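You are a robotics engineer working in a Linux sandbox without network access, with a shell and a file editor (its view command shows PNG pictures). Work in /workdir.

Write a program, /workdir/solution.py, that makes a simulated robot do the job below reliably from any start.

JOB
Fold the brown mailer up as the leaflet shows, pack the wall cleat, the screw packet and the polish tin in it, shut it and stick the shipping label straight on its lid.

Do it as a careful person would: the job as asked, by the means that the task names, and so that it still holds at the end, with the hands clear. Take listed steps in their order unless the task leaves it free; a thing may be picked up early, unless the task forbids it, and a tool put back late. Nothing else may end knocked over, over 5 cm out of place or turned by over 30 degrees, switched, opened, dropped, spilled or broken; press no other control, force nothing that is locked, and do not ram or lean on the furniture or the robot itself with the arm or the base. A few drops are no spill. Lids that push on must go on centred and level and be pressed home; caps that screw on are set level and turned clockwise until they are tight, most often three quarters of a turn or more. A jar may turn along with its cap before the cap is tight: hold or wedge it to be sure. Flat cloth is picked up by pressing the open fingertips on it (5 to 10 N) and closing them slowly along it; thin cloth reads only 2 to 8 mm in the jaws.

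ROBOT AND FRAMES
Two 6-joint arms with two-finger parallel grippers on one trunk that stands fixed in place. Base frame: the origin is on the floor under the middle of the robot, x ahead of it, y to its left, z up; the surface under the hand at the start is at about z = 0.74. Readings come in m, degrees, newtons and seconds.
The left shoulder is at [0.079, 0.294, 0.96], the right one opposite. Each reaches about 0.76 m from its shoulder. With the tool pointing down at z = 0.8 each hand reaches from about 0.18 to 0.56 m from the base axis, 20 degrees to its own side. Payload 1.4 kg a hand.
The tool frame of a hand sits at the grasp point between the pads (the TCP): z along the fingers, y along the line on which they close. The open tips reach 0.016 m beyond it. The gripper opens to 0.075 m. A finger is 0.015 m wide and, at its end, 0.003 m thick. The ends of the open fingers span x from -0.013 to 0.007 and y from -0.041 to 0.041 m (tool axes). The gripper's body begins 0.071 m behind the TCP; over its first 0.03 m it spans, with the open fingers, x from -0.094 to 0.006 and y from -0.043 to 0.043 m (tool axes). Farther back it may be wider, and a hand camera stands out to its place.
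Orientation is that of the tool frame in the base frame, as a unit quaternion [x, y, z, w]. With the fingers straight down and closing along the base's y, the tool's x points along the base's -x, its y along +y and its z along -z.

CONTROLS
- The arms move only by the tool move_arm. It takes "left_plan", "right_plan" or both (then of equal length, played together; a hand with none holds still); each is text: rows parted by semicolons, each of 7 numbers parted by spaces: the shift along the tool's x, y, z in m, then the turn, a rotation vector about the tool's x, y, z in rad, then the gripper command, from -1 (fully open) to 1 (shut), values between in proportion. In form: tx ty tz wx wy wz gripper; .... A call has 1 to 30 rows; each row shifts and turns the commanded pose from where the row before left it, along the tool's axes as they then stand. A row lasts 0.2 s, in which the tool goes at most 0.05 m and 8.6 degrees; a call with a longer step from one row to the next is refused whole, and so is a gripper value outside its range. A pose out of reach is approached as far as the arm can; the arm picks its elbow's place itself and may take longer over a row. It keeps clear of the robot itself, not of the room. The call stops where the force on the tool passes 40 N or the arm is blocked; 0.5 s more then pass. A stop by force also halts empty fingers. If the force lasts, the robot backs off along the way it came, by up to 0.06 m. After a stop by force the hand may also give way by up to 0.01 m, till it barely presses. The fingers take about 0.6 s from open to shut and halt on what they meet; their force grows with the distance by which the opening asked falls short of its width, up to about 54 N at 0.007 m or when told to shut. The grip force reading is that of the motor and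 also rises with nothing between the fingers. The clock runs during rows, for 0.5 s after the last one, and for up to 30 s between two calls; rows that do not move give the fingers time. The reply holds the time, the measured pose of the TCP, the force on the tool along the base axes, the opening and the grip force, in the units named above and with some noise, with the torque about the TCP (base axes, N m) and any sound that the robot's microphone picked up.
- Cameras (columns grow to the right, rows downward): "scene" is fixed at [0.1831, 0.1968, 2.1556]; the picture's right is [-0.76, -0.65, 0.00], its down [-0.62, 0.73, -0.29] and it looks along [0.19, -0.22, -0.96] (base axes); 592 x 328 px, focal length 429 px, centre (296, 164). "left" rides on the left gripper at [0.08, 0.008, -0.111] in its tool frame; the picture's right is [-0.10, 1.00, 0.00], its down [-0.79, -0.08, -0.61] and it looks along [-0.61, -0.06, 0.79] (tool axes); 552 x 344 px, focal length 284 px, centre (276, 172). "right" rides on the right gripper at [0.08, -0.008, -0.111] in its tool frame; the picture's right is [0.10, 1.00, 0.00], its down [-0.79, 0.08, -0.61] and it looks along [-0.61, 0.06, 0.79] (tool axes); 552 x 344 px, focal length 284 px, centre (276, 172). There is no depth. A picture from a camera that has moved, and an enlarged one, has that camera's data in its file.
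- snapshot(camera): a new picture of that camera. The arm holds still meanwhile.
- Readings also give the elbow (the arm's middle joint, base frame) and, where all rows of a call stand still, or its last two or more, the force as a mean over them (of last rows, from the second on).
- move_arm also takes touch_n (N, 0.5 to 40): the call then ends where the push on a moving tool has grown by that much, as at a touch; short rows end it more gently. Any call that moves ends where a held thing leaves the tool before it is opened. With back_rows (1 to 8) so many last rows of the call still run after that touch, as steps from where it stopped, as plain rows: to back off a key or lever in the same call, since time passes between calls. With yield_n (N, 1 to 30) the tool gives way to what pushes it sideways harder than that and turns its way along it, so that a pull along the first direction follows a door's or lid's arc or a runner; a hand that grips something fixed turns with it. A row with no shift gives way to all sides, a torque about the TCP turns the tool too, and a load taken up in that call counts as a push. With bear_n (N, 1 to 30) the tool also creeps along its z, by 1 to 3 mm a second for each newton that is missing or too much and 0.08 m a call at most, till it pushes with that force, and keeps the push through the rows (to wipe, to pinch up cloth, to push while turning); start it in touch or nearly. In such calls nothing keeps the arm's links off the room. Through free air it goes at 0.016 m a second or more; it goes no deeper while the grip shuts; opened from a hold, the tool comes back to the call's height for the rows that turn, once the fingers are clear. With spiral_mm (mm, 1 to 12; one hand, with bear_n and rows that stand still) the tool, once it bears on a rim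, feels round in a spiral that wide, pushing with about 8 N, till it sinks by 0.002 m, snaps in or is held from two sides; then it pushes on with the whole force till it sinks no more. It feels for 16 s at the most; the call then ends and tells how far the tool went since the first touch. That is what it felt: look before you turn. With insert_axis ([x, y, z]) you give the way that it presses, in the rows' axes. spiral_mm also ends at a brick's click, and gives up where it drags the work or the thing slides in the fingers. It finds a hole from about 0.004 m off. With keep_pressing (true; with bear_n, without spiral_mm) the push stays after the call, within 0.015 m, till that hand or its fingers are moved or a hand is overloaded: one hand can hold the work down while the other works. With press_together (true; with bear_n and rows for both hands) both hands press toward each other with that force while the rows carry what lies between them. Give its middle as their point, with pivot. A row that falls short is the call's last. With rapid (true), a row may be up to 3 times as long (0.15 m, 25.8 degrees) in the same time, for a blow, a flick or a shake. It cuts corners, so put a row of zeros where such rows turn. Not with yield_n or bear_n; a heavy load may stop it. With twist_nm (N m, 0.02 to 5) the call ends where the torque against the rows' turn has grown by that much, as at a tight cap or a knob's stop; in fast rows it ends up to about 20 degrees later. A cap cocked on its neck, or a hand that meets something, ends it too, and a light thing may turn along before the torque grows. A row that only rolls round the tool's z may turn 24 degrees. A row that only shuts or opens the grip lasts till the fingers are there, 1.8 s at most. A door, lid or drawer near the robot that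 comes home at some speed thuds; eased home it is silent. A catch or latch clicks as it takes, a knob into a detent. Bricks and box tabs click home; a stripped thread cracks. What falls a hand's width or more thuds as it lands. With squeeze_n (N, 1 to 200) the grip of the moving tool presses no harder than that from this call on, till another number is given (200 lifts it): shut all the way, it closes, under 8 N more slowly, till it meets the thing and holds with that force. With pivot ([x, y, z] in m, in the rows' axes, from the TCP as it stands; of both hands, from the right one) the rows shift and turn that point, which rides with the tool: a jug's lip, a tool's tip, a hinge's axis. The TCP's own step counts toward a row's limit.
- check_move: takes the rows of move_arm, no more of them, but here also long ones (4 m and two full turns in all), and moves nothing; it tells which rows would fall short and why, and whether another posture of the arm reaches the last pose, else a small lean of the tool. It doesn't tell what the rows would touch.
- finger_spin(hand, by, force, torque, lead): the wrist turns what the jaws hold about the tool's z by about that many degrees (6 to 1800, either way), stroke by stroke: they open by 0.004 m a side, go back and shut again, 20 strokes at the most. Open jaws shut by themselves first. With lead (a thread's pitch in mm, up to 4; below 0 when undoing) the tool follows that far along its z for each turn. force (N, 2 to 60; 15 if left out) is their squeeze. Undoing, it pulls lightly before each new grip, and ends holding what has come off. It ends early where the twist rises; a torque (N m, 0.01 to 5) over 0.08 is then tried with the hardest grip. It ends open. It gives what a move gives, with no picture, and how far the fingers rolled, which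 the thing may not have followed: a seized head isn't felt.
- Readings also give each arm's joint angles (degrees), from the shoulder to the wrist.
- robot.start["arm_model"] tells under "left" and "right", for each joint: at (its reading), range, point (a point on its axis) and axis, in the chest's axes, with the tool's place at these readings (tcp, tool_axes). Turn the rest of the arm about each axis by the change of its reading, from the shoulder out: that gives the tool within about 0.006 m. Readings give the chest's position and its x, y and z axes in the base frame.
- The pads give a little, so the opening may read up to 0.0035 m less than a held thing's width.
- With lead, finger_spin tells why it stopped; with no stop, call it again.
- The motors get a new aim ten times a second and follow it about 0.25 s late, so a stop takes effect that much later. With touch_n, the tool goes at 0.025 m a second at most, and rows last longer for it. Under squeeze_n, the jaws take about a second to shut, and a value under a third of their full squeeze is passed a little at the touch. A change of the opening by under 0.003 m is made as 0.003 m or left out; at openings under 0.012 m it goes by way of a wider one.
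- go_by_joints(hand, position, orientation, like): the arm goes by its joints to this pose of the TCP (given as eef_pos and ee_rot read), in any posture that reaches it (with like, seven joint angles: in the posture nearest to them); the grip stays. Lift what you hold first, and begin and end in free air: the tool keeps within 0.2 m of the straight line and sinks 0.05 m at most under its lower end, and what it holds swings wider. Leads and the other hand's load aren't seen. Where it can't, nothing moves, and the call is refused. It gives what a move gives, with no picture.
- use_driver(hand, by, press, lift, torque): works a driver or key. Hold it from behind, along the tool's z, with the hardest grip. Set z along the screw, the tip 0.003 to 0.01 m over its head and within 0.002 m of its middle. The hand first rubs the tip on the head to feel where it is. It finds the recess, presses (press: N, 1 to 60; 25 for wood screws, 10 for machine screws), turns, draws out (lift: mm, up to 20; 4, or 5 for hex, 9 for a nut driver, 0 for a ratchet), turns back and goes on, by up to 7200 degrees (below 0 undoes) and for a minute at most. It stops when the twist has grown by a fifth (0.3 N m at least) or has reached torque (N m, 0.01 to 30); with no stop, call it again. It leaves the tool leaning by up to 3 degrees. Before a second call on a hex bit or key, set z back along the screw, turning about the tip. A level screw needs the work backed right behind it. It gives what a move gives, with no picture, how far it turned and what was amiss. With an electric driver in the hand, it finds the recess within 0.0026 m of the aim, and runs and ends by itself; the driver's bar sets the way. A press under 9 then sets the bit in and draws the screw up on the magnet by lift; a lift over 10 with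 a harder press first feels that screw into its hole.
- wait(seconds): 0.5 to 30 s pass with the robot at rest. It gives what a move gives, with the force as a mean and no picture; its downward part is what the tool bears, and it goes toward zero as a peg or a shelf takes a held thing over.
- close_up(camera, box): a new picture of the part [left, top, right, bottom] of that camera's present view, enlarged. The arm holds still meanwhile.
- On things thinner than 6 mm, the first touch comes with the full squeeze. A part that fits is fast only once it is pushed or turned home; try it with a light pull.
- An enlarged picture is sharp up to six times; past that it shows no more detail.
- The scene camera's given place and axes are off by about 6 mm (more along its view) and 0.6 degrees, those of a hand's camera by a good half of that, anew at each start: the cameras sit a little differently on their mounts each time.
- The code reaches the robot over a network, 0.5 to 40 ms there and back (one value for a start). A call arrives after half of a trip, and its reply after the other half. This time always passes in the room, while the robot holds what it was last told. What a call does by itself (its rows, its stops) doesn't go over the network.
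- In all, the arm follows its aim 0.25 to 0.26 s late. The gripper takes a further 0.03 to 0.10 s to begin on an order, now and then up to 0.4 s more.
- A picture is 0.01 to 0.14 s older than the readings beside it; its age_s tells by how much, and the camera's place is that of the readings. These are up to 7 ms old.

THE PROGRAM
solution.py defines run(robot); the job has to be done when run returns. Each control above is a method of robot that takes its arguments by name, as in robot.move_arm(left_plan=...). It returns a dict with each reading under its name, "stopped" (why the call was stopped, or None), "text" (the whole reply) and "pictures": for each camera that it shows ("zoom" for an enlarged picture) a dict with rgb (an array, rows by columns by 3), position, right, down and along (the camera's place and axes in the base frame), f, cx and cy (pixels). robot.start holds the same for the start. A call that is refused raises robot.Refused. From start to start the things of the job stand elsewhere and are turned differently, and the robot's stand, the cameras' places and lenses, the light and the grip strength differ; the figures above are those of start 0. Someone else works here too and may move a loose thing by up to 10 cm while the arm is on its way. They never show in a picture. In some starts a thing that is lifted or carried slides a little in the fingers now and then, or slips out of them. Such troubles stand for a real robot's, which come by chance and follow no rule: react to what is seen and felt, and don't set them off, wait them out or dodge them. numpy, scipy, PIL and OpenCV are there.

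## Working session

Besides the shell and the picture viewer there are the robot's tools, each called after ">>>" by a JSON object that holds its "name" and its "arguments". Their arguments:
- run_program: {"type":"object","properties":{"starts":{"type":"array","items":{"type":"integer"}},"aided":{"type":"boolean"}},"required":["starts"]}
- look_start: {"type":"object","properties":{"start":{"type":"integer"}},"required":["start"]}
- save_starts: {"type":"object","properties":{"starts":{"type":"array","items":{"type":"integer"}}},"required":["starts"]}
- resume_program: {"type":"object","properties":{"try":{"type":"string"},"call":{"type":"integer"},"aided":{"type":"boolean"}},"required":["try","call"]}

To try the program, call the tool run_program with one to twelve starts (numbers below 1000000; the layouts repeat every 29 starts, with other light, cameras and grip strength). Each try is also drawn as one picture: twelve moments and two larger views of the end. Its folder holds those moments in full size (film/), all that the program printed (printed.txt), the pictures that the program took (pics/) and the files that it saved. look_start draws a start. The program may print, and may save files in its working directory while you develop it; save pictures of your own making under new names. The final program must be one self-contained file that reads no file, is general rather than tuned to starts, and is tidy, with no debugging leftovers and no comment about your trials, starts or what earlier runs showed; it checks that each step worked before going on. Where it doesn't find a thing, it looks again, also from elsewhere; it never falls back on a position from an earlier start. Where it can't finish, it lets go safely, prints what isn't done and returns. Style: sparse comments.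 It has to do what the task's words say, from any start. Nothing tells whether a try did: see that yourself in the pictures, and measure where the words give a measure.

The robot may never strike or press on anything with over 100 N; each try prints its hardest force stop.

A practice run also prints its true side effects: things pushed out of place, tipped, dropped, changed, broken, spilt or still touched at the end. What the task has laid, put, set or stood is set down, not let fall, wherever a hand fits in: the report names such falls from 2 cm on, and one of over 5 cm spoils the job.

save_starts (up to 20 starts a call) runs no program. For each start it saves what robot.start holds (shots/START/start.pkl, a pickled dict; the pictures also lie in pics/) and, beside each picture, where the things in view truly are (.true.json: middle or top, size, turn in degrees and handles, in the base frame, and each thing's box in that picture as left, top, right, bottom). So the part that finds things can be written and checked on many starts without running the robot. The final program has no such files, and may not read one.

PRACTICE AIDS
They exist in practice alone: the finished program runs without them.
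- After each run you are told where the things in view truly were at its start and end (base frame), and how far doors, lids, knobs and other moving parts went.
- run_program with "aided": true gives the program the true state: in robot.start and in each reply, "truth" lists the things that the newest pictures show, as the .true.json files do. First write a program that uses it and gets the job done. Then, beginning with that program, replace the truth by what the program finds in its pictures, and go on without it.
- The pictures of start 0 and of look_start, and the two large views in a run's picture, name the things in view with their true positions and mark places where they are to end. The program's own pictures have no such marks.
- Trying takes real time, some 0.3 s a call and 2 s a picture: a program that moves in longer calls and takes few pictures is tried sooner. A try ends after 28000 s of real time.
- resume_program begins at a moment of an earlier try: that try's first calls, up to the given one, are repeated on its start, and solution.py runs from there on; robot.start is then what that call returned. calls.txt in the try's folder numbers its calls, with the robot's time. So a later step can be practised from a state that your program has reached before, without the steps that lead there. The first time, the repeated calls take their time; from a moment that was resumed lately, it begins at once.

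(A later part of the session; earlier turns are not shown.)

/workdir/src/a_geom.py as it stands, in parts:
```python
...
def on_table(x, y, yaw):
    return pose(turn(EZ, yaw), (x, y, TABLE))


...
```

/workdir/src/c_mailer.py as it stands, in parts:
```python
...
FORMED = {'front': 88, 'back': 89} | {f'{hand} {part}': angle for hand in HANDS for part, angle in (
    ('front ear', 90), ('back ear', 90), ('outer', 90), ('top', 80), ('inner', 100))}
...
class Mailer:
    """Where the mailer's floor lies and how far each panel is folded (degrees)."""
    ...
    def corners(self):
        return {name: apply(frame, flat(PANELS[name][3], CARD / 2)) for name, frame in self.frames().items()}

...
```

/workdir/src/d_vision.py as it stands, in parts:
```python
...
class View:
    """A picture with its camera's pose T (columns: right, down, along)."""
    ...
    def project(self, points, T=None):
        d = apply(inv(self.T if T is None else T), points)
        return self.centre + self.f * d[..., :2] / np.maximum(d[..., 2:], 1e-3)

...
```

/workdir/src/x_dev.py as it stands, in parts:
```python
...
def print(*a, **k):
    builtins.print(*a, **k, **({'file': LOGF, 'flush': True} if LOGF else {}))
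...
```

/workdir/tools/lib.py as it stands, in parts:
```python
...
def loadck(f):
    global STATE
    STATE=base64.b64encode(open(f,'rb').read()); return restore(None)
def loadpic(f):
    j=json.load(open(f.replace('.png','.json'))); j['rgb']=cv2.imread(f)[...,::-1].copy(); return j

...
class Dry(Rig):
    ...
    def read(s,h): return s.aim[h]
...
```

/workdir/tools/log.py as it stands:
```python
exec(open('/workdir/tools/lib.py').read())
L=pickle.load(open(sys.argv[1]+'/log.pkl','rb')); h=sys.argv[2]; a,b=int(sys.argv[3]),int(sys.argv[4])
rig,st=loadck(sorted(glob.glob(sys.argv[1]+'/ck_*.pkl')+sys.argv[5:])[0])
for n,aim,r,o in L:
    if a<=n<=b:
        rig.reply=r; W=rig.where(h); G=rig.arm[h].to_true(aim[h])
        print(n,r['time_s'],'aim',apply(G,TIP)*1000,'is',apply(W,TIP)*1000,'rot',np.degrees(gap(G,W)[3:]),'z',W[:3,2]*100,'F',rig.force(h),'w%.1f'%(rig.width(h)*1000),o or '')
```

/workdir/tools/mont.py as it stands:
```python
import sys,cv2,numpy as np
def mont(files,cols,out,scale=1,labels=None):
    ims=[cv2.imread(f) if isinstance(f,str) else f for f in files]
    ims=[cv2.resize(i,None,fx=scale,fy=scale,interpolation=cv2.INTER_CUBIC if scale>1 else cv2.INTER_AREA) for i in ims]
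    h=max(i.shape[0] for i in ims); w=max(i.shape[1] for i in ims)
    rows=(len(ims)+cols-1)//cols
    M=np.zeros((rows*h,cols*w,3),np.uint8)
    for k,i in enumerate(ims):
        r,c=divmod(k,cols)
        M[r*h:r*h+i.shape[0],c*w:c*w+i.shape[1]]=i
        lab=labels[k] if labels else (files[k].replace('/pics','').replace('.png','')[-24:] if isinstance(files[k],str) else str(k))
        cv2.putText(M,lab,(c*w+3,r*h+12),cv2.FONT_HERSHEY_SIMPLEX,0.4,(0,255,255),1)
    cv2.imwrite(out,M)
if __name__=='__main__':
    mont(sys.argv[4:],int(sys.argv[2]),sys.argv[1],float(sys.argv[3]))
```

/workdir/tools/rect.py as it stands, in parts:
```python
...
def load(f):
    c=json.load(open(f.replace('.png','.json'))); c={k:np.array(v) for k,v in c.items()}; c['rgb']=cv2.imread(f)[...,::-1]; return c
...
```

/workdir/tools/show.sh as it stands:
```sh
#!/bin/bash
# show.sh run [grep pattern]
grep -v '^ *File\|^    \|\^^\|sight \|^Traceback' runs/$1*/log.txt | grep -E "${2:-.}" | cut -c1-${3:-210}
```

>>> {"name": "run_program", "arguments": {"starts": [0,1,2,3], "aided": true}}

```text
start 0: the program ran to its end; ended at 691 s after 403 calls; force stops 0; side effects: none; picture: runs/080_start0/film.png
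truly, at the start (base frame, m): brown mailer middle [0.421, -0.071, 0.741], turned -73.0 degrees; wall cleat middle [0.398, 0.234, 0.748], turned -96.0 degrees; brown mailer inside top [0.425, -0.07, 0.743], turned -73.0 degrees; screw packet middle [0.592, 0.203, 0.748], turned -143.0 degrees; polish tin middle [0.391, 0.313, 0.748], turned -163.0 degrees; shipping label middle [0.534, -0.397, 0.815], turned -81.0 degrees; brown mailer front wall middle [0.325, -0.099, 0.741], turned to 0.0 degrees (shut 90.0, open 0.0); brown mailer left inner wall middle [0.36, 0.133, 0.741], turned to 0.0 degrees (shut 90.0, open 0.0); brown mailer left wall top middle [0.371, 0.098, 0.741], turned to 0.0 degrees (shut 90.0, open 0.0); brown mailer right front ear middle [0.364, -0.223, 0.741], turned to -0.0 degrees (shut 90.0, open 0.0); brown mailer left outer wall middle [0.381, 0.061, 0.741], turned to 0.0 degrees (shut 90.0, open 0.0); brown mailer left front ear middle [0.289, 0.025, 0.741], turned to -0.0 degrees (shut 90.0, open 0.0); brown mailer right outer wall middle [0.461, -0.203, 0.741], turned to 0.0 degrees (shut 90.0, open 0.0); brown mailer left back ear middle [0.478, 0.081, 0.741], turned to 0.0 degrees (shut 90.0, open 0.0); brown mailer right wall top middle [0.471, -0.239, 0.741], turned to 0.0 degrees (shut 90.0, open 0.0); brown mailer back wall middle [0.517, -0.042, 0.741], turned to -0.0 degrees (shut 90.0, open 0.0)
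truly, at the end (base frame, m): brown mailer middle [0.382, -0.021, 0.742], turned -72.0 degrees; wall cleat middle [0.503, 0.356, 0.748], turned -90.0 degrees; brown mailer inside top [0.386, -0.02, 0.743], turned -72.0 degrees; screw packet middle [0.51, 0.282, 0.748], turned -91.0 degrees; polish tin middle [0.391, 0.313, 0.748], turned -163.0 degrees; shipping label middle [0.534, -0.397, 0.815], turned -81.0 degrees; brown mailer left inner wall middle [0.317, 0.181, 0.742], turned to -0.0 degrees (shut 90.0, open 0.0); brown mailer right front ear middle [0.328, -0.175, 0.742], turned to 0.0 degrees (shut 90.0, open 0.0); brown mailer left wall top middle [0.328, 0.146, 0.742], turned to -0.0 degrees (shut 90.0, open 0.0); brown mailer right inner wall middle [0.448, -0.224, 0.742], turned to -0.0 degrees (shut 90.0, open 0.0); brown mailer left outer wall middle [0.34, 0.11, 0.742], turned to 0.0 degrees (shut 90.0, open 0.0); brown mailer right wall top middle [0.436, -0.189, 0.742], turned to -0.0 degrees (shut 90.0, open 0.0); brown mailer right outer wall middle [0.425, -0.153, 0.742], turned to 0.0 degrees (shut 90.0, open 0.0); brown mailer left front ear middle [0.249, 0.072, 0.742], turned to -0.0 degrees (shut 90.0, open 0.0); brown mailer left back ear middle [0.437, 0.132, 0.742], turned to 0.1 degrees (shut 90.0, open 0.0); brown mailer front wall middle [0.287, -0.052, 0.742], turned to -0.0 degrees (shut 90.0, open 0.0)
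truly, parts that move: brown mailer front wall turns from 90 (shut) to 0 (open) degrees: 0 at the start, 0 to 0 on the way, -0 at the end; brown mailer left inner wall turns from 90 (shut) to 0 (open) degrees: 0 at the start, 0 to 0 on the way, -0 at the end; brown mailer left wall top turns from 90 (shut) to 0 (open) degrees: 0 at the start, 0 to 0 on the way, -0 at the end; brown mailer right front ear turns from 90 (shut) to 0 (open) degrees: -0 at the start, -0 to -0 on the way, 0 at the end; brown mailer left outer wall turns from 90 (shut) to 0 (open) degrees: 0 at the start, 0 to 0 on the way, 0 at the end; brown mailer left front ear turns from 90 (shut) to 0 (open) degrees: -0 at the start, -0 to -0 on the way, -0 at the end; brown mailer right outer wall turns from 90 (shut) to 0 (open) degrees: 0 at the start, 0 to 0 on the way, 0 at the end; brown mailer left back ear turns from 90 (shut) to 0 (open) degrees: 0 at the start, 0 to 0.1 on the way, 0.1 at the end
FAILED lay_out 400 Trouble('the flat mailer does not get to where it can be folded')

start 1: the program ran to its end; ended at 405 s after 214 calls; force stops 1, the hardest at 40 N; side effects: none; picture: runs/080_start1/film.png
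truly, at the start (base frame, m): brown mailer middle [0.402, 0.041, 0.741], turned -125.0 degrees; wall cleat middle [0.414, 0.364, 0.748], turned 1.0 degrees; brown mailer inside top [0.405, 0.038, 0.743], turned -125.0 degrees; screw packet middle [0.501, 0.396, 0.748], turned -149.0 degrees; polish tin middle [0.586, 0.308, 0.748], turned 84.0 degrees; shipping label middle [0.479, -0.401, 0.815], turned -53.0 degrees; brown mailer right front ear middle [0.246, -0.009, 0.741], turned to -0.0 degrees (shut 90.0, open 0.0); brown mailer right outer wall middle [0.322, -0.072, 0.741], turned to 0.0 degrees (shut 90.0, open 0.0); brown mailer right wall top middle [0.301, -0.104, 0.741], turned to 0.0 degrees (shut 90.0, open 0.0); brown mailer right inner wall middle [0.279, -0.134, 0.741], turned to 0.0 degrees (shut 90.0, open 0.0); brown mailer left front ear middle [0.395, 0.203, 0.741], turned to -0.0 degrees (shut 90.0, open 0.0); brown mailer front wall middle [0.32, 0.098, 0.741], turned to 0.0 degrees (shut 90.0, open 0.0); brown mailer right back ear middle [0.408, -0.122, 0.741], turned to 0.0 degrees (shut 90.0, open 0.0); brown mailer left wall top middle [0.502, 0.185, 0.741], turned to 0.0 degrees (shut 90.0, open 0.0); brown mailer left inner wall middle [0.524, 0.215, 0.741], turned to 0.0 degrees (shut 90.0, open 0.0); brown mailer left outer wall middle [0.481, 0.154, 0.741], turned to 0.0 degrees (shut 90.0, open 0.0)
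truly, at the end (base frame, m): brown mailer middle [0.391, 0.01, 0.741], turned -89.0 degrees; wall cleat middle [0.414, 0.364, 0.748], turned 1.0 degrees; brown mailer inside top [0.395, 0.011, 0.743], turned -89.0 degrees; screw packet middle [0.504, 0.352, 0.748], turned -149.0 degrees; polish tin middle [0.586, 0.308, 0.748], turned 84.0 degrees; shipping label middle [0.479, -0.401, 0.815], turned -53.0 degrees; brown mailer right inner wall middle [0.396, -0.203, 0.742], turned to -0.0 degrees (shut 90.0, open 0.0); brown mailer left inner wall middle [0.387, 0.224, 0.742], turned to -0.0 degrees (shut 90.0, open 0.0); brown mailer right wall top middle [0.395, -0.165, 0.742], turned to 0.1 degrees (shut 90.0, open 0.0); brown mailer right front ear middle [0.295, -0.121, 0.742], turned to 0.0 degrees (shut 90.0, open 0.0); brown mailer left wall top middle [0.388, 0.186, 0.742], turned to -0.0 degrees (shut 90.0, open 0.0); brown mailer left front ear middle [0.29, 0.138, 0.742], turned to 0.2 degrees (shut 90.0, open 0.0); label feeder middle [0.505, -0.381, 0.777], turned -53.0 degrees; brown mailer right outer wall middle [0.394, -0.127, 0.742], turned to 0.3 degrees (shut 90.0, open 0.0); brown mailer left outer wall middle [0.388, 0.148, 0.742], turned to 0.0 degrees (shut 90.0, open 0.0); brown mailer right back ear middle [0.462, -0.088, 0.786], turned to 89.7 degrees (shut 90.0, open 0.0)
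truly, parts that move: brown mailer right front ear turns from 90 (shut) to 0 (open) degrees: -0 at the start, -0 to -0 on the way, 0 at the end; brown mailer right outer wall turns from 90 (shut) to 0 (open) degrees: 0 at the start, 0 to 0.3 on the way, 0.3 at the end; brown mailer right wall top turns from 90 (shut) to 0 (open) degrees: 0 at the start, 0 to 0.1 on the way, 0.1 at the end; brown mailer right inner wall turns from 90 (shut) to 0 (open) degrees: 0 at the start, 0 to 0 on the way, -0 at the end; brown mailer left front ear turns from 90 (shut) to 0 (open) degrees: -0 at the start, -0 to 0.2 on the way, 0.2 at the end; brown mailer front wall turns from 90 (shut) to 0 (open) degrees: 0 at the start, 0 to 1.2 on the way, 0.1 at the end; brown mailer right back ear turns from 90 (shut) to 0 (open) degrees: 0 at the start, 0 to 172 on the way, 89.7 at the end; brown mailer left wall top turns from 90 (shut) to 0 (open) degrees: 0 at the start, 0 to 0 on the way, -0 at the end
FAILED fold_front 211 Trouble('the front wall does not stay folded')

start 2: the program ran to its end; ended at 713 s after 407 calls; force stops 0; side effects: none; picture: runs/080_start2/film.png
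truly, at the start (base frame, m): brown mailer middle [0.412, -0.055, 0.741], turned -107.0 degrees; wall cleat middle [0.42, 0.284, 0.748], turned 93.0 degrees; brown mailer inside top [0.416, -0.056, 0.743], turned -107.0 degrees; screw packet middle [0.62, 0.156, 0.748], turned -73.0 degrees; polish tin middle [0.552, 0.317, 0.748], turned -98.0 degrees; shipping label middle [0.49, -0.423, 0.815], turned -54.0 degrees; brown mailer right front ear middle [0.28, -0.15, 0.741], turned to -0.0 degrees (shut 90.0, open 0.0); brown mailer right outer wall middle [0.372, -0.187, 0.741], turned to 0.0 degrees (shut 90.0, open 0.0); brown mailer right wall top middle [0.361, -0.223, 0.741], turned to 0.0 degrees (shut 90.0, open 0.0); brown mailer left front ear middle [0.355, 0.097, 0.741], turned to -0.0 degrees (shut 90.0, open 0.0); brown mailer front wall middle [0.317, -0.026, 0.741], turned to 0.0 degrees (shut 90.0, open 0.0); brown mailer right inner wall middle [0.35, -0.259, 0.741], turned to 0.0 degrees (shut 90.0, open 0.0); brown mailer left inner wall middle [0.474, 0.149, 0.741], turned to 0.0 degrees (shut 90.0, open 0.0); brown mailer left wall top middle [0.463, 0.113, 0.741], turned to 0.0 degrees (shut 90.0, open 0.0); brown mailer left outer wall middle [0.452, 0.077, 0.741], turned to 0.0 degrees (shut 90.0, open 0.0); brown mailer right back ear middle [0.469, -0.208, 0.741], turned to 0.0 degrees (shut 90.0, open 0.0)
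truly, at the end (base frame, m): brown mailer middle [0.369, -0.003, 0.741], turned -86.0 degrees; wall cleat middle [0.409, -0.001, 0.751], turned 3.0 degrees; brown mailer inside top [0.373, -0.003, 0.743], turned -86.0 degrees; screw packet middle [0.352, 0.039, 0.751], turned -177.0 degrees; polish tin middle [0.35, -0.042, 0.751], turned -79.0 degrees; shipping label middle [0.49, -0.423, 0.815], turned -54.0 degrees; brown mailer tuck flap middle [0.436, 0.002, 0.969], turned to 0.7 degrees (shut 90.0, open 0.0); brown mailer right lid wing middle [0.416, -0.091, 0.876], turned to 92.7 degrees (shut 90.0, open 0.0); brown mailer lid middle [0.436, 0.002, 0.874], turned to -0.6 degrees (shut 90.0, open 0.0); brown mailer right wall top middle [0.376, -0.103, 0.811], turned to 80.6 degrees (shut 90.0, open 0.0); brown mailer left lid wing middle [0.404, 0.091, 0.876], turned to 92.3 degrees (shut 90.0, open 0.0); brown mailer right inner wall middle [0.376, -0.099, 0.778], turned to 98.7 degrees (shut 90.0, open 0.0); brown mailer right outer wall middle [0.376, -0.106, 0.776], turned to 89.7 degrees (shut 90.0, open 0.0); brown mailer back wall middle [0.435, 0.002, 0.776], turned to 89.9 degrees (shut 90.0, open 0.0); brown mailer front wall middle [0.305, -0.007, 0.776], turned to 90.7 degrees (shut 90.0, open 0.0); brown mailer left wall top middle [0.363, 0.097, 0.811], turned to 79.3 degrees (shut 90.0, open 0.0)
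truly, parts that move: brown mailer right front ear turns from 90 (shut) to 0 (open) degrees: -0 at the start, -12.5 to 172 on the way, 89.6 at the end; brown mailer right outer wall turns from 90 (shut) to 0 (open) degrees: 0 at the start, 0 to 90.4 on the way, 89.7 at the end; brown mailer right wall top turns from 90 (shut) to 0 (open) degrees: 0 at the start, 0 to 98.1 on the way, 80.6 at the end; brown mailer left front ear turns from 90 (shut) to 0 (open) degrees: -0 at the start, -12.5 to 172 on the way, 89.6 at the end; brown mailer front wall turns from 90 (shut) to 0 (open) degrees: 0 at the start, 0 to 141 on the way, 90.7 at the end; brown mailer right inner wall turns from 90 (shut) to 0 (open) degrees: 0 at the start, 0 to 108.1 on the way, 98.7 at the end; brown mailer left inner wall turns from 90 (shut) to 0 (open) degrees: 0 at the start, 0 to 107.3 on the way, 100 at the end; brown mailer left wall top turns from 90 (shut) to 0 (open) degrees: 0 at the start, 0 to 92.6 on the way, 79.3 at the end
FAILED fold_lid 404 Trouble('the tuck does not get folded')

start 3: the program ran to its end; ended at 882 s after 493 calls; force stops 1, the hardest at 40 N; side effects: kit label is still touched; picture: runs/080_start3/film.png
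truly, at the start (base frame, m): brown mailer middle [0.435, -0.114, 0.741], turned -63.0 degrees; wall cleat middle [0.419, 0.179, 0.748], turned -112.0 degrees; brown mailer inside top [0.438, -0.112, 0.743], turned -63.0 degrees; screw packet middle [0.418, 0.289, 0.748], turned 111.0 degrees; polish tin middle [0.552, 0.193, 0.748], turned 167.0 degrees; shipping label middle [0.434, -0.47, 0.815], turned -103.0 degrees; brown mailer front wall middle [0.346, -0.159, 0.741], turned to 0.0 degrees (shut 90.0, open 0.0); brown mailer right front ear middle [0.406, -0.274, 0.741], turned to -0.0 degrees (shut 90.0, open 0.0); brown mailer right outer wall middle [0.498, -0.236, 0.741], turned to 0.0 degrees (shut 90.0, open 0.0); brown mailer right wall top middle [0.515, -0.27, 0.741], turned to 0.0 degrees (shut 90.0, open 0.0); brown mailer left front ear middle [0.288, -0.044, 0.741], turned to -0.0 degrees (shut 90.0, open 0.0); brown mailer right inner wall middle [0.532, -0.303, 0.741], turned to 0.0 degrees (shut 90.0, open 0.0); brown mailer back wall middle [0.524, -0.068, 0.741], turned to -0.0 degrees (shut 90.0, open 0.0); brown mailer right back ear middle [0.582, -0.184, 0.741], turned to 0.0 degrees (shut 90.0, open 0.0); brown mailer left outer wall middle [0.372, 0.009, 0.741], turned to 0.0 degrees (shut 90.0, open 0.0); brown mailer left wall top middle [0.354, 0.043, 0.741], turned to 0.0 degrees (shut 90.0, open 0.0)
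truly, at the end (base frame, m): shipping label middle [0.443, -0.471, 0.828], turned -103.0 degrees; label feeder middle [0.466, -0.477, 0.777], turned -103.0 degrees; brown mailer left wall top middle [0.387, 0.089, 0.811], turned to 80.4 degrees (shut 90.0, open 0.0); brown mailer left outer wall middle [0.387, 0.092, 0.776], turned to 89.7 degrees (shut 90.0, open 0.0); brown mailer left inner wall middle [0.387, 0.085, 0.778], turned to 99.0 degrees (shut 90.0, open 0.0); brown mailer left lid wing middle [0.388, 0.079, 0.782], turned to 92.8 degrees (shut 90.0, open 0.0); brown mailer right wall top middle [0.392, -0.112, 0.811], turned to 81.5 degrees (shut 90.0, open 0.0); brown mailer lid middle [0.39, -0.011, 0.808], turned to 91.0 degrees (shut 90.0, open 0.0); brown mailer front wall middle [0.324, -0.013, 0.776], turned to 89.2 degrees (shut 90.0, open 0.0); brown mailer back wall middle [0.454, -0.01, 0.776], turned to 91.1 degrees (shut 90.0, open 0.0); fence lock lever middle [0.69, 0.46, 0.935], turned to -0.0 degrees (shut 0.0, open 75.0)
truly, parts that move: brown mailer front wall turns from 90 (shut) to 0 (open) degrees: 0 at the start, -0.1 to 148.8 on the way, 89.2 at the end; brown mailer right front ear turns from 90 (shut) to 0 (open) degrees: -0 at the start, -35.1 to 172 on the way, 89.6 at the end; brown mailer right outer wall turns from 90 (shut) to 0 (open) degrees: 0 at the start, 0 to 90.4 on the way, 89.7 at the end; brown mailer right wall top turns from 90 (shut) to 0 (open) degrees: 0 at the start, -0.1 to 98.2 on the way, 81.5 at the end; brown mailer left front ear turns from 90 (shut) to 0 (open) degrees: -0 at the start, -35.1 to 172 on the way, 89.6 at the end; brown mailer right inner wall turns from 90 (shut) to 0 (open)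 degrees: 0 at the start, 0 to 106.5 on the way, 97.9 at the end; brown mailer back wall turns from 90 (shut) to 0 (open) degrees: -0 at the start, -0 to 92.1 on the way, 91.1 at the end; brown mailer right back ear turns from 90 (shut) to 0 (open) degrees: 0 at the start, 0 to 172 on the way, 89.6 at the end
FAILED label 490 Trouble('stopped in row 5 (right hand): the force on the tool passed its limit at 40 N (the readings are from after the stop); the commanded pose is now the measured one')
```

```bash
cd /workdir && for r in runs/07[789]_* runs/080_*; do echo $r $(stat -c '%w' $r | cut -c12-19) $(stat -c '%y' $r/ck_1.pkl 2>/dev/null| cut -c12-19) $(stat -c '%y' $r/log.txt | cut -c12-19) $(ls $r/pics/*.png | wc -l); done; head -3 runs/080_start2/calls.txt; tail -2 runs/080_start2/calls.txt | cut -c1-200; tools/show.sh 080_start0 | grep -v 'cleat 0\|packet 0\|sh tin 0' | cut -c1-170 | sed -n '5,45p'
```

```text
runs/077_start5 06:46:07 06:48:24 07:09:20 79
runs/077_start6 06:46:07 06:48:14 07:07:46 73
runs/078_start5 07:15:28 07:56:38 32
runs/079_start5 07:58:50 08:26:46 13
runs/080_start0 08:29:45 08:31:32 08:53:05 102
runs/080_start1 08:29:45 08:31:36 08:46:16 53
runs/080_start2 08:29:45 08:31:39 09:02:03 84
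runs/080_start3 08:29:45 08:31:41 09:11:13 105
1 1.9 s move_arm
2 1.9 s snapshot
3 2.9 s move_arm
406 713.4 s snapshot
407 713.4 s snapshot
CK 1 44 t 49.5
[48] seen [417.9 -70.2] -73.2 0.83 | (421 -71 -73 0) 
[48] stage wall cleat [495. 357.]
[52] low [-5.4 -1.  -0.1] [-4.6  0.3  5.7]
[53] held 43.3
[58] set [0.2 0.6 1.6] [-3.2 -0.6  1.4]
[64] seen [417.9 -70.3] -73.2 0.81 | (421 -71 -73 0) 
[64] stage screw packet [505. 287.]
[68] low [-3.5  1.3  1.5] [0.1 0.9 2.1]
[69] held 47.5
[73] set [-1.  -1.4  3.9] [-1.2 -0.4  2. ]
[79] seen [417.9 -70.3] -73.2 0.81 | (421 -71 -73 0) 
[86] shove 6 6 [-0.6  1.2 -0.8] [ 2.5 -2.8  9.2] 15 [ 0.4  0.5 -3.3] [-2.1 -1.9 -2.6] [0.6 0.2 1.1] 15 [ 1.3  0.6 -1.1]
[87]   end [ 4.3 -1.8 -1.8] [ 4.3 -6.   9.5] [-15.8   5.7  -4.3] [ 1.2  1.4 -0.8] [352.   0.] -90.0
[94] seen [391.9 -34.5] -71.8 0.78 | (395 -35 -72 0) 
[100] shove 5 5 [-1.6  1.3 -1.2] [-1.9  2.   7.9] 15 [ 0.  -0.2 -4. ] [-2.3 -3.2 -2.1] [0.5 0.4 1.7] 15 [0. 0. 0.]
[101]   end [ 4.7 -4.1 -1.8] [ 4.6 -5.   8.2] [-17.9   4.5  -3.9] [ 2.7  2.4 -2.1] [352.  -0.] -90.0
[108] seen [385.2 -27.5] -71.3 0.81 | (388 -28 -71 0) 
[115] shove 5 5 [-1.1  0.5 -0.9] [ 1.4 -0.4  5. ] 15 [-0.2 -0.7 -2.7] [-2.4 -2.  -2.4] [-0.7 -0.8  1.6] 15 [-0.7  1.3 -0.7]
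[116]   end [18.1 -4.3  0.4] [-5.3  2.3  1.6] [-13.2   9.1  -2.3] [-2.5 -2.8  2. ] [352.  -0.] -90.0
[123] seen [380.1 -22.6] -71.4 0.81 | (383 -23 -72 0) 
[129] shove 5 5 [-3.1  0.6 -1.1] [-1.5  0.6  7.6] 15 [-0.5 -0.  -2.7] [-2.9 -3.7 -2. ] [ 0.1 -0.4  2. ] 15 [0. 0. 0.]
[130]   end [18.4 -5.1  1.5] [-5.4  2.7  1.7] [-13.7   8.8  -1.9] [-1.2 -1.7  0.7] [352.  -0.] -90.0
[137] seen [378.4 -21.6] -71.4 0.81 | (381 -22 -72 0) 
[144] shove 5 5 [-2.5  0.7 -1.1] [-0.4  0.5  8. ] 15 [-0.3  0.7 -3. ] [-2.6 -1.9 -2.7] [0.  0.7 1.4] 15 [-0.5  1.5 -1.4]
[145]   end [18.1 -4.4  0.1] [-5.3  2.1  3.8] [-13.6   8.3  -3.3] [-1.7 -1.6  2. ] [352.   0.] -90.0
[152] seen [379.1 -21.4] -71.6 0.79 | (382 -22 -72 0) 
[158] shove 5 5 [-1.5  0.4 -1.3] [ 2.  -1.1  9.6] 15 [ 0.2  1.  -3.7] [-3.6 -2.9 -2.2] [-4.2 -2.3  2.1] 15 [0. 0. 0.]
[159]   end [14.7 -5.1 -0.1] [-5.6  2.4  3.8] [-13.5   9.4  -1.9] [-1.1 -2.2  2.5] [352.  -0.] -90.0
[166] seen [383.4 -21.9] -72.4 0.80 | (387 -22 -73 0) 
[172] shove 4 4 [-1.4  0.8 -0.7] [-1.2 -0.4  4.5] 15 [ 0.3  0.1 -2.2] [-2.7 -3.7 -0.9] [-0.1  0.9  2.8] 15 [0. 0. 0.]
[173]   end [-0.3 -2.2 -1.9] [3.3 0.4 8.6] [-19.1   3.3  -4.6] [ 2.   2.  -3.5] [352.  -0.] -90.0
[180] seen [381.5 -21.4] -72.1 0.80 | (385 -22 -72 0) 
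[188] shove 4 4 [-1.7 -0.1 -1.4] [-1.2  0.   8.9] 15 [-0.  -0.3 -4. ] [-1.5 -0.9 -1.4] [-0.6  0.5  2. ] 15 [ 1.6  3.  -0.1]
[189]   end [-2.6 -2.6 -1.9] [ 2.6  1.8 11.4] [-18.7   2.4  -5.2] [ 3.4  2.3 -2.1] [352.  -0.] -90.0
[196] seen [380.5 -21.3] -72.0 0.81 | (383 -22 -72 0) 
[204] shove 5 5 [-1.9  0.9 -0.9] [-4.9  2.6  5.4] 15 [ 0.3  0.7 -2.9] [-0.3  0.5 -1.5] [-2.3 -2.6  1.7] 15 [1.4 2.4 0.2]
[205]   end [16.1 -5.8  0.2] [-3.9  2.6  2. ] [-12.8  10.   -1.6] [ 0.  -0.5  2.2] [352.  -0.] -90.0
[212] seen [379.1 -20.9] -72.0 0.82 | (382 -21 -72 0) 
[219] shove 4 4 [-1.9  0.3 -0.9] [ 2.1 -2.2  7.2] 15 [ 1.9  0.7 -2.9] [-3.4 -2.5 -1.6] [0.7 0.8 1.3] 15 [0.9 1.7 0.1]
[220]   end [-3.5 -4.  -1.9] [-3.7  5.5 14.4] [-18.9   3.1  -4.2] [ 1.9  1.5 -1.8] [352.  -0.] -90.0
```

```bash
cd /workdir && for s in 0 1 2 3; do tools/show.sh 080_start$s calib; done; tools/show.sh 080_start1 | sed -n '/CK 3/,$p' | cut -c1-220; tools/show.sh 080_start2 | sed -n '/CK 6/,$p' | grep -v ' \(behind\|90\|150\|open\|free\|168\|228\|under\|out\) [lr] '| cut -c1-220;  tools/show.sh 080_start3 | sed -n '/CK 7/,$p' | cut -c1-200
```

```text
[44] calib [8, 8] 3.1 [ 0.3  0.   0.4  0.2  0.5 -3.9] [-0.9  0.4  0.8 -1.6 -2.7  7.7] [-0.6  0.5  0.8] [-11.9   3.5  -2.1] [ 0.4 -5.1] [-0.  -0.   0.   0.   0.   0.2]
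[44] calib [8, 8] 0.84 [ 0.9 -0.6  0.9 -1.8 -0.7 -2. ] [-1.3  0.2  0.8  1.5  0.3  0.1] [-2.1 -3.5 -1.8] [0.  0.3 6.3] [-0.1  0.7] [-0.   0.1  0.   0.   0.   0.6]
[47] calib [8, 8] 0.74 [-0.3  0.4 -0.   0.4 -0.5 -2.4] [-0.1 -0.6  0.9 -0.5  1.   2.8] [ 0.6 -1.4  6.2] [3.8 1.5 6.1] [ 0.5 -0.6] [-0.1 -0.   0.   0.   0.  -0.1]
[47] calib [8, 8] 0.88 [-1.3  0.6  0.8  3.6  0.7 -3.3] [-0.7 -0.4  1.1  1.4 -3.9  1.8] [-2.2 -5.1 -3.1] [-1.5  0.9 -2.9] [0. 1.] [ 0.1  0.   0.   0.   0.  -0.1]
CK 3 154 t 266.4
[157]   held l [37.2 38.8  2.3] [-0.1  1.5 21.2] w0.0 
[159]   down r [  33.8 -116.8   -0.2] [-4.9 -1.3 11.7] w59.9 
[161]   edge r [ 24.1 -83.7  21.9] [ 0.5  0.5 -3.2] w60.0 
[162]   lifted r [ 23.5 -55.5  68. ] [-2.1 -3.   0.6] w36.1 
[163]   out r [  30.9 -113.8    9.5] [-0.8  0.5  2.3] w60.0 
[164]   swept r [ 34.7 -10.8  33.8] [-2.1 -2.9  2.3] w34.0 
[165]   set r [ 34.3 -10.3  33.9] [-1.9 -1.9  1.8] w34.0 
[166]   free r [ 27.2 -52.4  96.4] [ 1.2 -0.2 -2.5] w34.0 
[168] seen [378.2  -0.5] -88.2 0.80 front=2 | (380 5 -87 0) Lbe=89
[176] seen [377.5   2.2] -90.1 0.79 back=46 | (379 8 -89 0) Rbe=89
[179]   held l [37.  38.8  2.1] [ 0.2  0.1 21.4] w0.0 
[181]   down r [  33.4 -116.7   -0.3] [-4.5 -1.6 13. ] w59.9 
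[183]   edge r [ 25.7 -87.3  20.3] [ 1.  -0.4 -2.1] w60.0 
[184]   lifted r [ 24.8 -56.4  66.1] [-1.7 -2.2  0. ] w35.9 
[185]   out r [  31.2 -112.8    8.9] [-0.6 -0.4  2.1] w60.0 
[186]   swept r [34.5 -9.7 33.5] [-2.  -4.2  2.5] w34.6 
[187]   set r [33.1 -9.1 33.3] [-1.8 -2.2  1.9] w34.6 
[188]   free r [ 27.3 -52.6  94.8] [ 0.7 -0.1 -2.3] w34.6 
[190] seen [378.8   2. ] -89.7 0.79 front=2 | (380 8 -88 0) Lbe=89
[198] seen [388.5   4.2] -90.1 0.78 back=46 | (390 10 -89 0) Rbe=90
[201]   held l [36.9 38.3  2.1] [ 1.5  0.2 20.9] w0.0 
  [203] STOPPED stopped in row 5 (right hand): the force on the tool passed its limit at 40 N (the readings are from after the stop); the commanded pose is now the measured one
Looking again, as stopped in row 5 (right hand): the force on the tool passed its limit at 40 N (the readings are from after the stop); the commanded pose is now the measured one
[205] tight travel left 17.5
[211] seen [390.3   4.5] -90.1 0.77 front=2 | (391 10 -89 0) Rbe=90
<run_path>.Trouble: the front wall does not stay folded
(391 10 -89 0) Rbe=90
CK 6 321 t 561.3
[329] seen [376.4  -0.5] -88.0 0.56 lid=0 | (378 0 -88 0) Lbe=90 Lfe=90 Linner=100 Louter=90 Ltop=79 Rinner=99 Router=90 Rtop=81
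[332]   held r [ 54.3  70.3 216.9] [-5.1 -1.   0.2] w2.2 
[337]   shut l [ 64.2  61.6 139.4] [-3.1  1.4  1. ] w5.9 
[344] seen [372.4  -2.9] -87.3 0.55 Lwing=94 lid=-0 tuck=0 | (374 -3 -87 0) Lbe=90 Lfe=90 Linner=100 Lwing=92 Louter=90 Ltop=79 Rinner=99 Router=90 Rtop=81
[347]   held l [ 54.4  69.4 218.9] [1.3 0.8 4.9] w2.2 
[352]   shut r [ 63.1  62.8 139.6] [-5.9 -1.2  0.1] w6.2 
[359] seen [369.4  -2.5] -88.2 0.49 Rwing=90 lid=4 tuck=-12 | (371 -3 -88 0) Lbe=90 Lfe=90 Linner=100 Lwing=92 Louter=90 Ltop=79 Rinner=99 Rwing=93 Router=90 Rtop=81
Looking again, as a pose was out of reach
[374] seen [369.6  -2.5] -87.5 0.45 lid=8 tuck=-23 | (371 -3 -87 0) back=90 front=91 Lwing=92 Rbe=90 Rinner=99 Rwing=93 Router=90 Rtop=81
Looking again, as a pose was out of reach
[389] seen [368.4  -2. ] -86.9 0.46 lid=9 tuck=-28 | (370 -3 -87 0) back=90 front=91 Lwing=92 Rbe=90 Rinner=99 Rwing=93 Router=90 Rtop=81
Looking again, as a pose was out of reach
[404] seen [367.5  -2.3] -86.3 0.49 lid=10 tuck=-29 | (369 -3 -86 0) back=90 front=91 Lwing=92 Rbe=90 Rinner=99 Rwing=93 Router=90 Rtop=81
<run_path>.Trouble: the tuck does not get folded
(369 -3 -86 0) back=90 front=91 Lwing=92 Ltop=79 Rbe=90 Rinner=99 Rwing=93 Router=90 Rtop=81
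CK 7 460 t 814.9
[463]    [ -9.1 -66.8  47.7] [-11.3  -0.3 127.7] [-2.1 -4.1  0.4] [1.7 1.8 1.8] 
[465]    [ -1.3 -71.  157.1] [-11.3  -0.4 127.7] [-2.1 -4.1  0.4] [1.7 1.8 1.8] 
[467]    [ -0.  -46.2 112.5] [-10.2   0.5 128.8] [-3.  -6.7 -2.5] [3.1 4.3 3.2] 
[468]    [  1.2 -52.4  91.9] [-10.  -10.8 113.2] [-3.  -6.7 -2.5] [3.1 4.3 3.2] 
[469]    [ -1.6 -62.2  83.1] [ -9.6 -18.2  95.6] [-3.  -6.7 -2.5] [3.1 4.3 3.2] 
[473]    [ 315.3 -112.6  220.9] [-10.8 -21.3  70.8] [-3.  -6.7 -2.5] [3.1 4.3 3.2] 
[477] seen [377.6  -4.1] -88.2 0.28 | (390 -11 -89 0) Lfe=90 Linner=99 Lwing=93 Louter=90 Ltop=80 Rfe=90 Rinner=98 Router=90 Rtop=82
CK 8 477 t 863.7
[480] label 0.64 [ 427.3 -461.4] -102.4
[483] label 1.00 [ 427.2 -461.3] -102.4
[484] plan 90 0 45 45 0.00 [377.6  -4.1] -88.2
[487] ready [  0.8 -37.2  -7.5] [-2.4  1.   2.6] 31.0 None
  [490] STOPPED stopped in row 5 (right hand): the force on the tool passed its limit at 40 N (the readings are from after the stop); the commanded pose is now the measured one
 label
<run_path>.Trouble: stopped in row 5 (right hand): the force on the tool passed its limit at 40 N (the readings are from after the stop); the commanded pose is now the measured one
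(390 -11 -89 0) back=91 front=89 Lbe=90 Lfe=90 Linner=99 Lwing=93 Louter=90 Ltop=80 lid=91 Rfe=90 Router=90 Rtop=82
```

```bash
cd /workdir && cat >> tools/lib.py <<'E'
def overlay(v,m,col=(0,255,255)):
    im=np.ascontiguousarray(v.rgb.clip(0,255).astype(np.uint8)[...,::-1])
    for c in m.corners().values(): cv2.polylines(im,[np.round(v.project(c)*16).astype(np.int32)],True,col,1,cv2.LINE_AA,4)
    return im
def pics(run,kind='zoom'): return sorted(glob.glob(f'/workdir/runs/{run}/pics/*_{kind}.png'))
def sview(rig,f):
    v=View(loadpic(f),rig.gain['scene']); v.T=rig.scene.T; return v
E
cat > /tmp/a.py <<'E'
exec(open('/workdir/tools/lib.py').read())
ims=[]
rig,st=loadck('runs/080_start2/ck_6.pkl'); fs=pics('080_start2'); print([os.path.basename(f) for f in fs[-9:]])
v=sview(rig,fs[-4]); ims+=[cv2.imread(fs[-4]),overlay(v,Mailer(on_table(0.3694,-0.0025,-88.2),FORMED|{'left wing':93,'right wing':93}))]
rig,st=loadck('runs/080_start3/ck_8.pkl'); fs=pics('080_start3'); print([os.path.basename(f) for f in fs[-6:]])
v=sview(rig,fs[-4]); ims+=[overlay(v,st['mailer'])]
ims+=[cv2.imread(pics('080_start3',k)[-1]) for k in ('scene','left','right')]
mont(ims,3,'v/a.png',0.95)
E
python3 /tmp/a.py; python3 tools/log.py runs/080_start3 right 486 491; python3 tools/log.py runs/080_start2 right 360 366;python3 tools/log.py runs/080_start2 left 360 366; python3 - <<'E'
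import pickle
for n,a,r,o in pickle.load(open('/workdir/runs/080_start2/log.pkl','rb')):
    if 360<=n<=366 and 'out of reach' in r['text']: print(n,[l for l in r['text'].split('\n') if 'reach' in l], r['right_joint angles'],r['left_joint angles'])
E
```

```text
['342_zoom.png', '362_zoom.png', '363_zoom.png', '371_zoom.png', '387_zoom.png', '403_zoom.png', '419_zoom.png', '434_zoom.png', '450_zoom.png']
['487_zoom.png', '506_zoom.png', '523_zoom.png', '525_zoom.png', '528_zoom.png', '531_zoom.png']
486 874.5 aim [ 373.9 -449.6  824.6] is [ 373.1 -451.   825.3] rot [-0.3  0.6  0.6] z [ 68.4 -16.1 -71.1] F [-1.7 -0.4  3.3] w31.0 
487 875.6 aim [ 391.2 -453.4  807. ] is [ 390.6 -454.1  807.5] rot [-0.2  0.2  0.2] z [ 68.7 -15.5 -71. ] F [-2.4  1.   2.6] w31.0 
488 878.8 aim [ 402.3 -455.8  828.6] is [ 400.8 -457.6  826.8] rot [-0.6  0.6  0.2] z [ 68.1 -16.  -71.5] F [-1.2 -0.  -2.6] w28.1 
489 880.5 aim [ 403.8 -456.2  833.7] is [ 406.2 -458.9  836.3] rot [0.6 0.5 0. ] z [ 69.6 -16.3 -69.9] F [-1.   0.1 -2.2] w12.2 
490 881.8 aim [ 397.9 -457.4  828.6] is [ 397.9 -457.4  828.6] rot [0. 0. 0.] z [ 67.5 -15.9 -72.1] F [-8.7  1.6  9.2] w0.2 
360 645.6 aim [ 270. -320.  960.] is [ 269.9 -318.4  959.3] rot [-0.3 -0.4 -0.5] z [   0.7    0.4 -100. ] F [-1.2  1.2 -1.1] w56.1 
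361 647.2 aim [ 270. -320.  960.] is [ 269.9 -318.5  959.3] rot [-0.3 -0.4 -0.5] z [   0.7    0.4 -100. ] F [-1.3  1.4 -0.4] w56.1 
362 649.0 aim [ 270. -320.  960.] is [ 270.  -318.5  959.3] rot [-0.3 -0.4 -0.5] z [   0.7    0.4 -100. ] F [-1.4  0.3 -0.7] w56.1 
363 652.1 aim [ 429.6  -80.  1007.8] is [ 429.6  -80.  1007.8] rot [0. 0. 0.] z [ -7.5  53.4 -84.2] F [-5.6 -2.7 -3. ] w45.3 
364 653.3 aim [ 429.6  -80.  1007.8] is [ 425.7  -80.8 1006.1] rot [-1.   0.3  0. ] z [ -9.3  53.2 -84.2] F [1.7 0.1 0.1] w45.3 {'squeeze_n': 200}
365 654.8 aim [ 429.6  -80.  1007.8] is [ 425.7  -80.7 1006.2] rot [-1.   0.1  0. ] z [ -9.3  53.4 -84. ] F [-0.7  0.9 -0.3] w45.3 
366 660.1 aim [ 429.6  -80.  1007.8] is [ 425.7  -80.6 1006.4] rot [-0.9  0.1 -0. ] z [ -9.   53.4 -84. ] F [ 0.5  0.2 -0.6] w45.3 
360 645.6 aim [300.8  80.4 835. ] is [294.2  81.8 836. ] rot [1.6 0.4 0.2] z [ -0.8 -63.8 -77. ] F [-2.7  1.1  0.6] w40.0 
361 647.2 aim [302.3  45.4 785. ] is [299.3  45.6 785.6] rot [0.9 0.1 0.3] z [  0.5 -64.2 -76.6] F [-2.3  2.3  1.3] w40.0 
362 649.0 aim [302.3  45.4 785. ] is [301.4  44.7 786.1] rot [ 0.4 -0.2  0.6] z [  1.4 -64.5 -76.4] F [-1.   0.9  1.7] w2.5 
363 652.1 aim [302.3  45.4 785. ] is [301.5  44.7 786. ] rot [ 0.4 -0.2  0.6] z [  1.4 -64.5 -76.4] F [-0.1  1.3  1.9] w2.5 
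364 653.3 aim [301.5  44.7 786. ] is [301.4  44.8 786.1] rot [-0. -0. -0.] z [  1.4 -64.5 -76.4] F [ 0.7  0.3 -0.1] w16.7 {'squeeze_n': 200}
365 654.8 aim [300.7  83.4 831.9] is [303.1  83.7 831.1] rot [-0.9  0.1 -0.4] z [  2.9 -64.2 -76.6] F [-0.7 -0.7 -2.4] w16.7 
366 660.1 aim [270. 320. 960.] is [270.6 318.6 958.9] rot [ 0.5 -0.5  0.6] z [   1.    -0.9 -100. ] F [-3.3 -0.2 -2.3] w75.0 
363 ['right hand out of reach, approached as far as the arm can: row 13 (row 13: joint 4 at its end (1 is at the shoulder); short by 0.007 m and 2.0 degrees)'] [22.2, 36.3, 0.0, 48.0, 86.9, 57.4, -56.9] [35.7, 17.1, 0.0, 136.0, -0.6, 59.3, -41.5]
```

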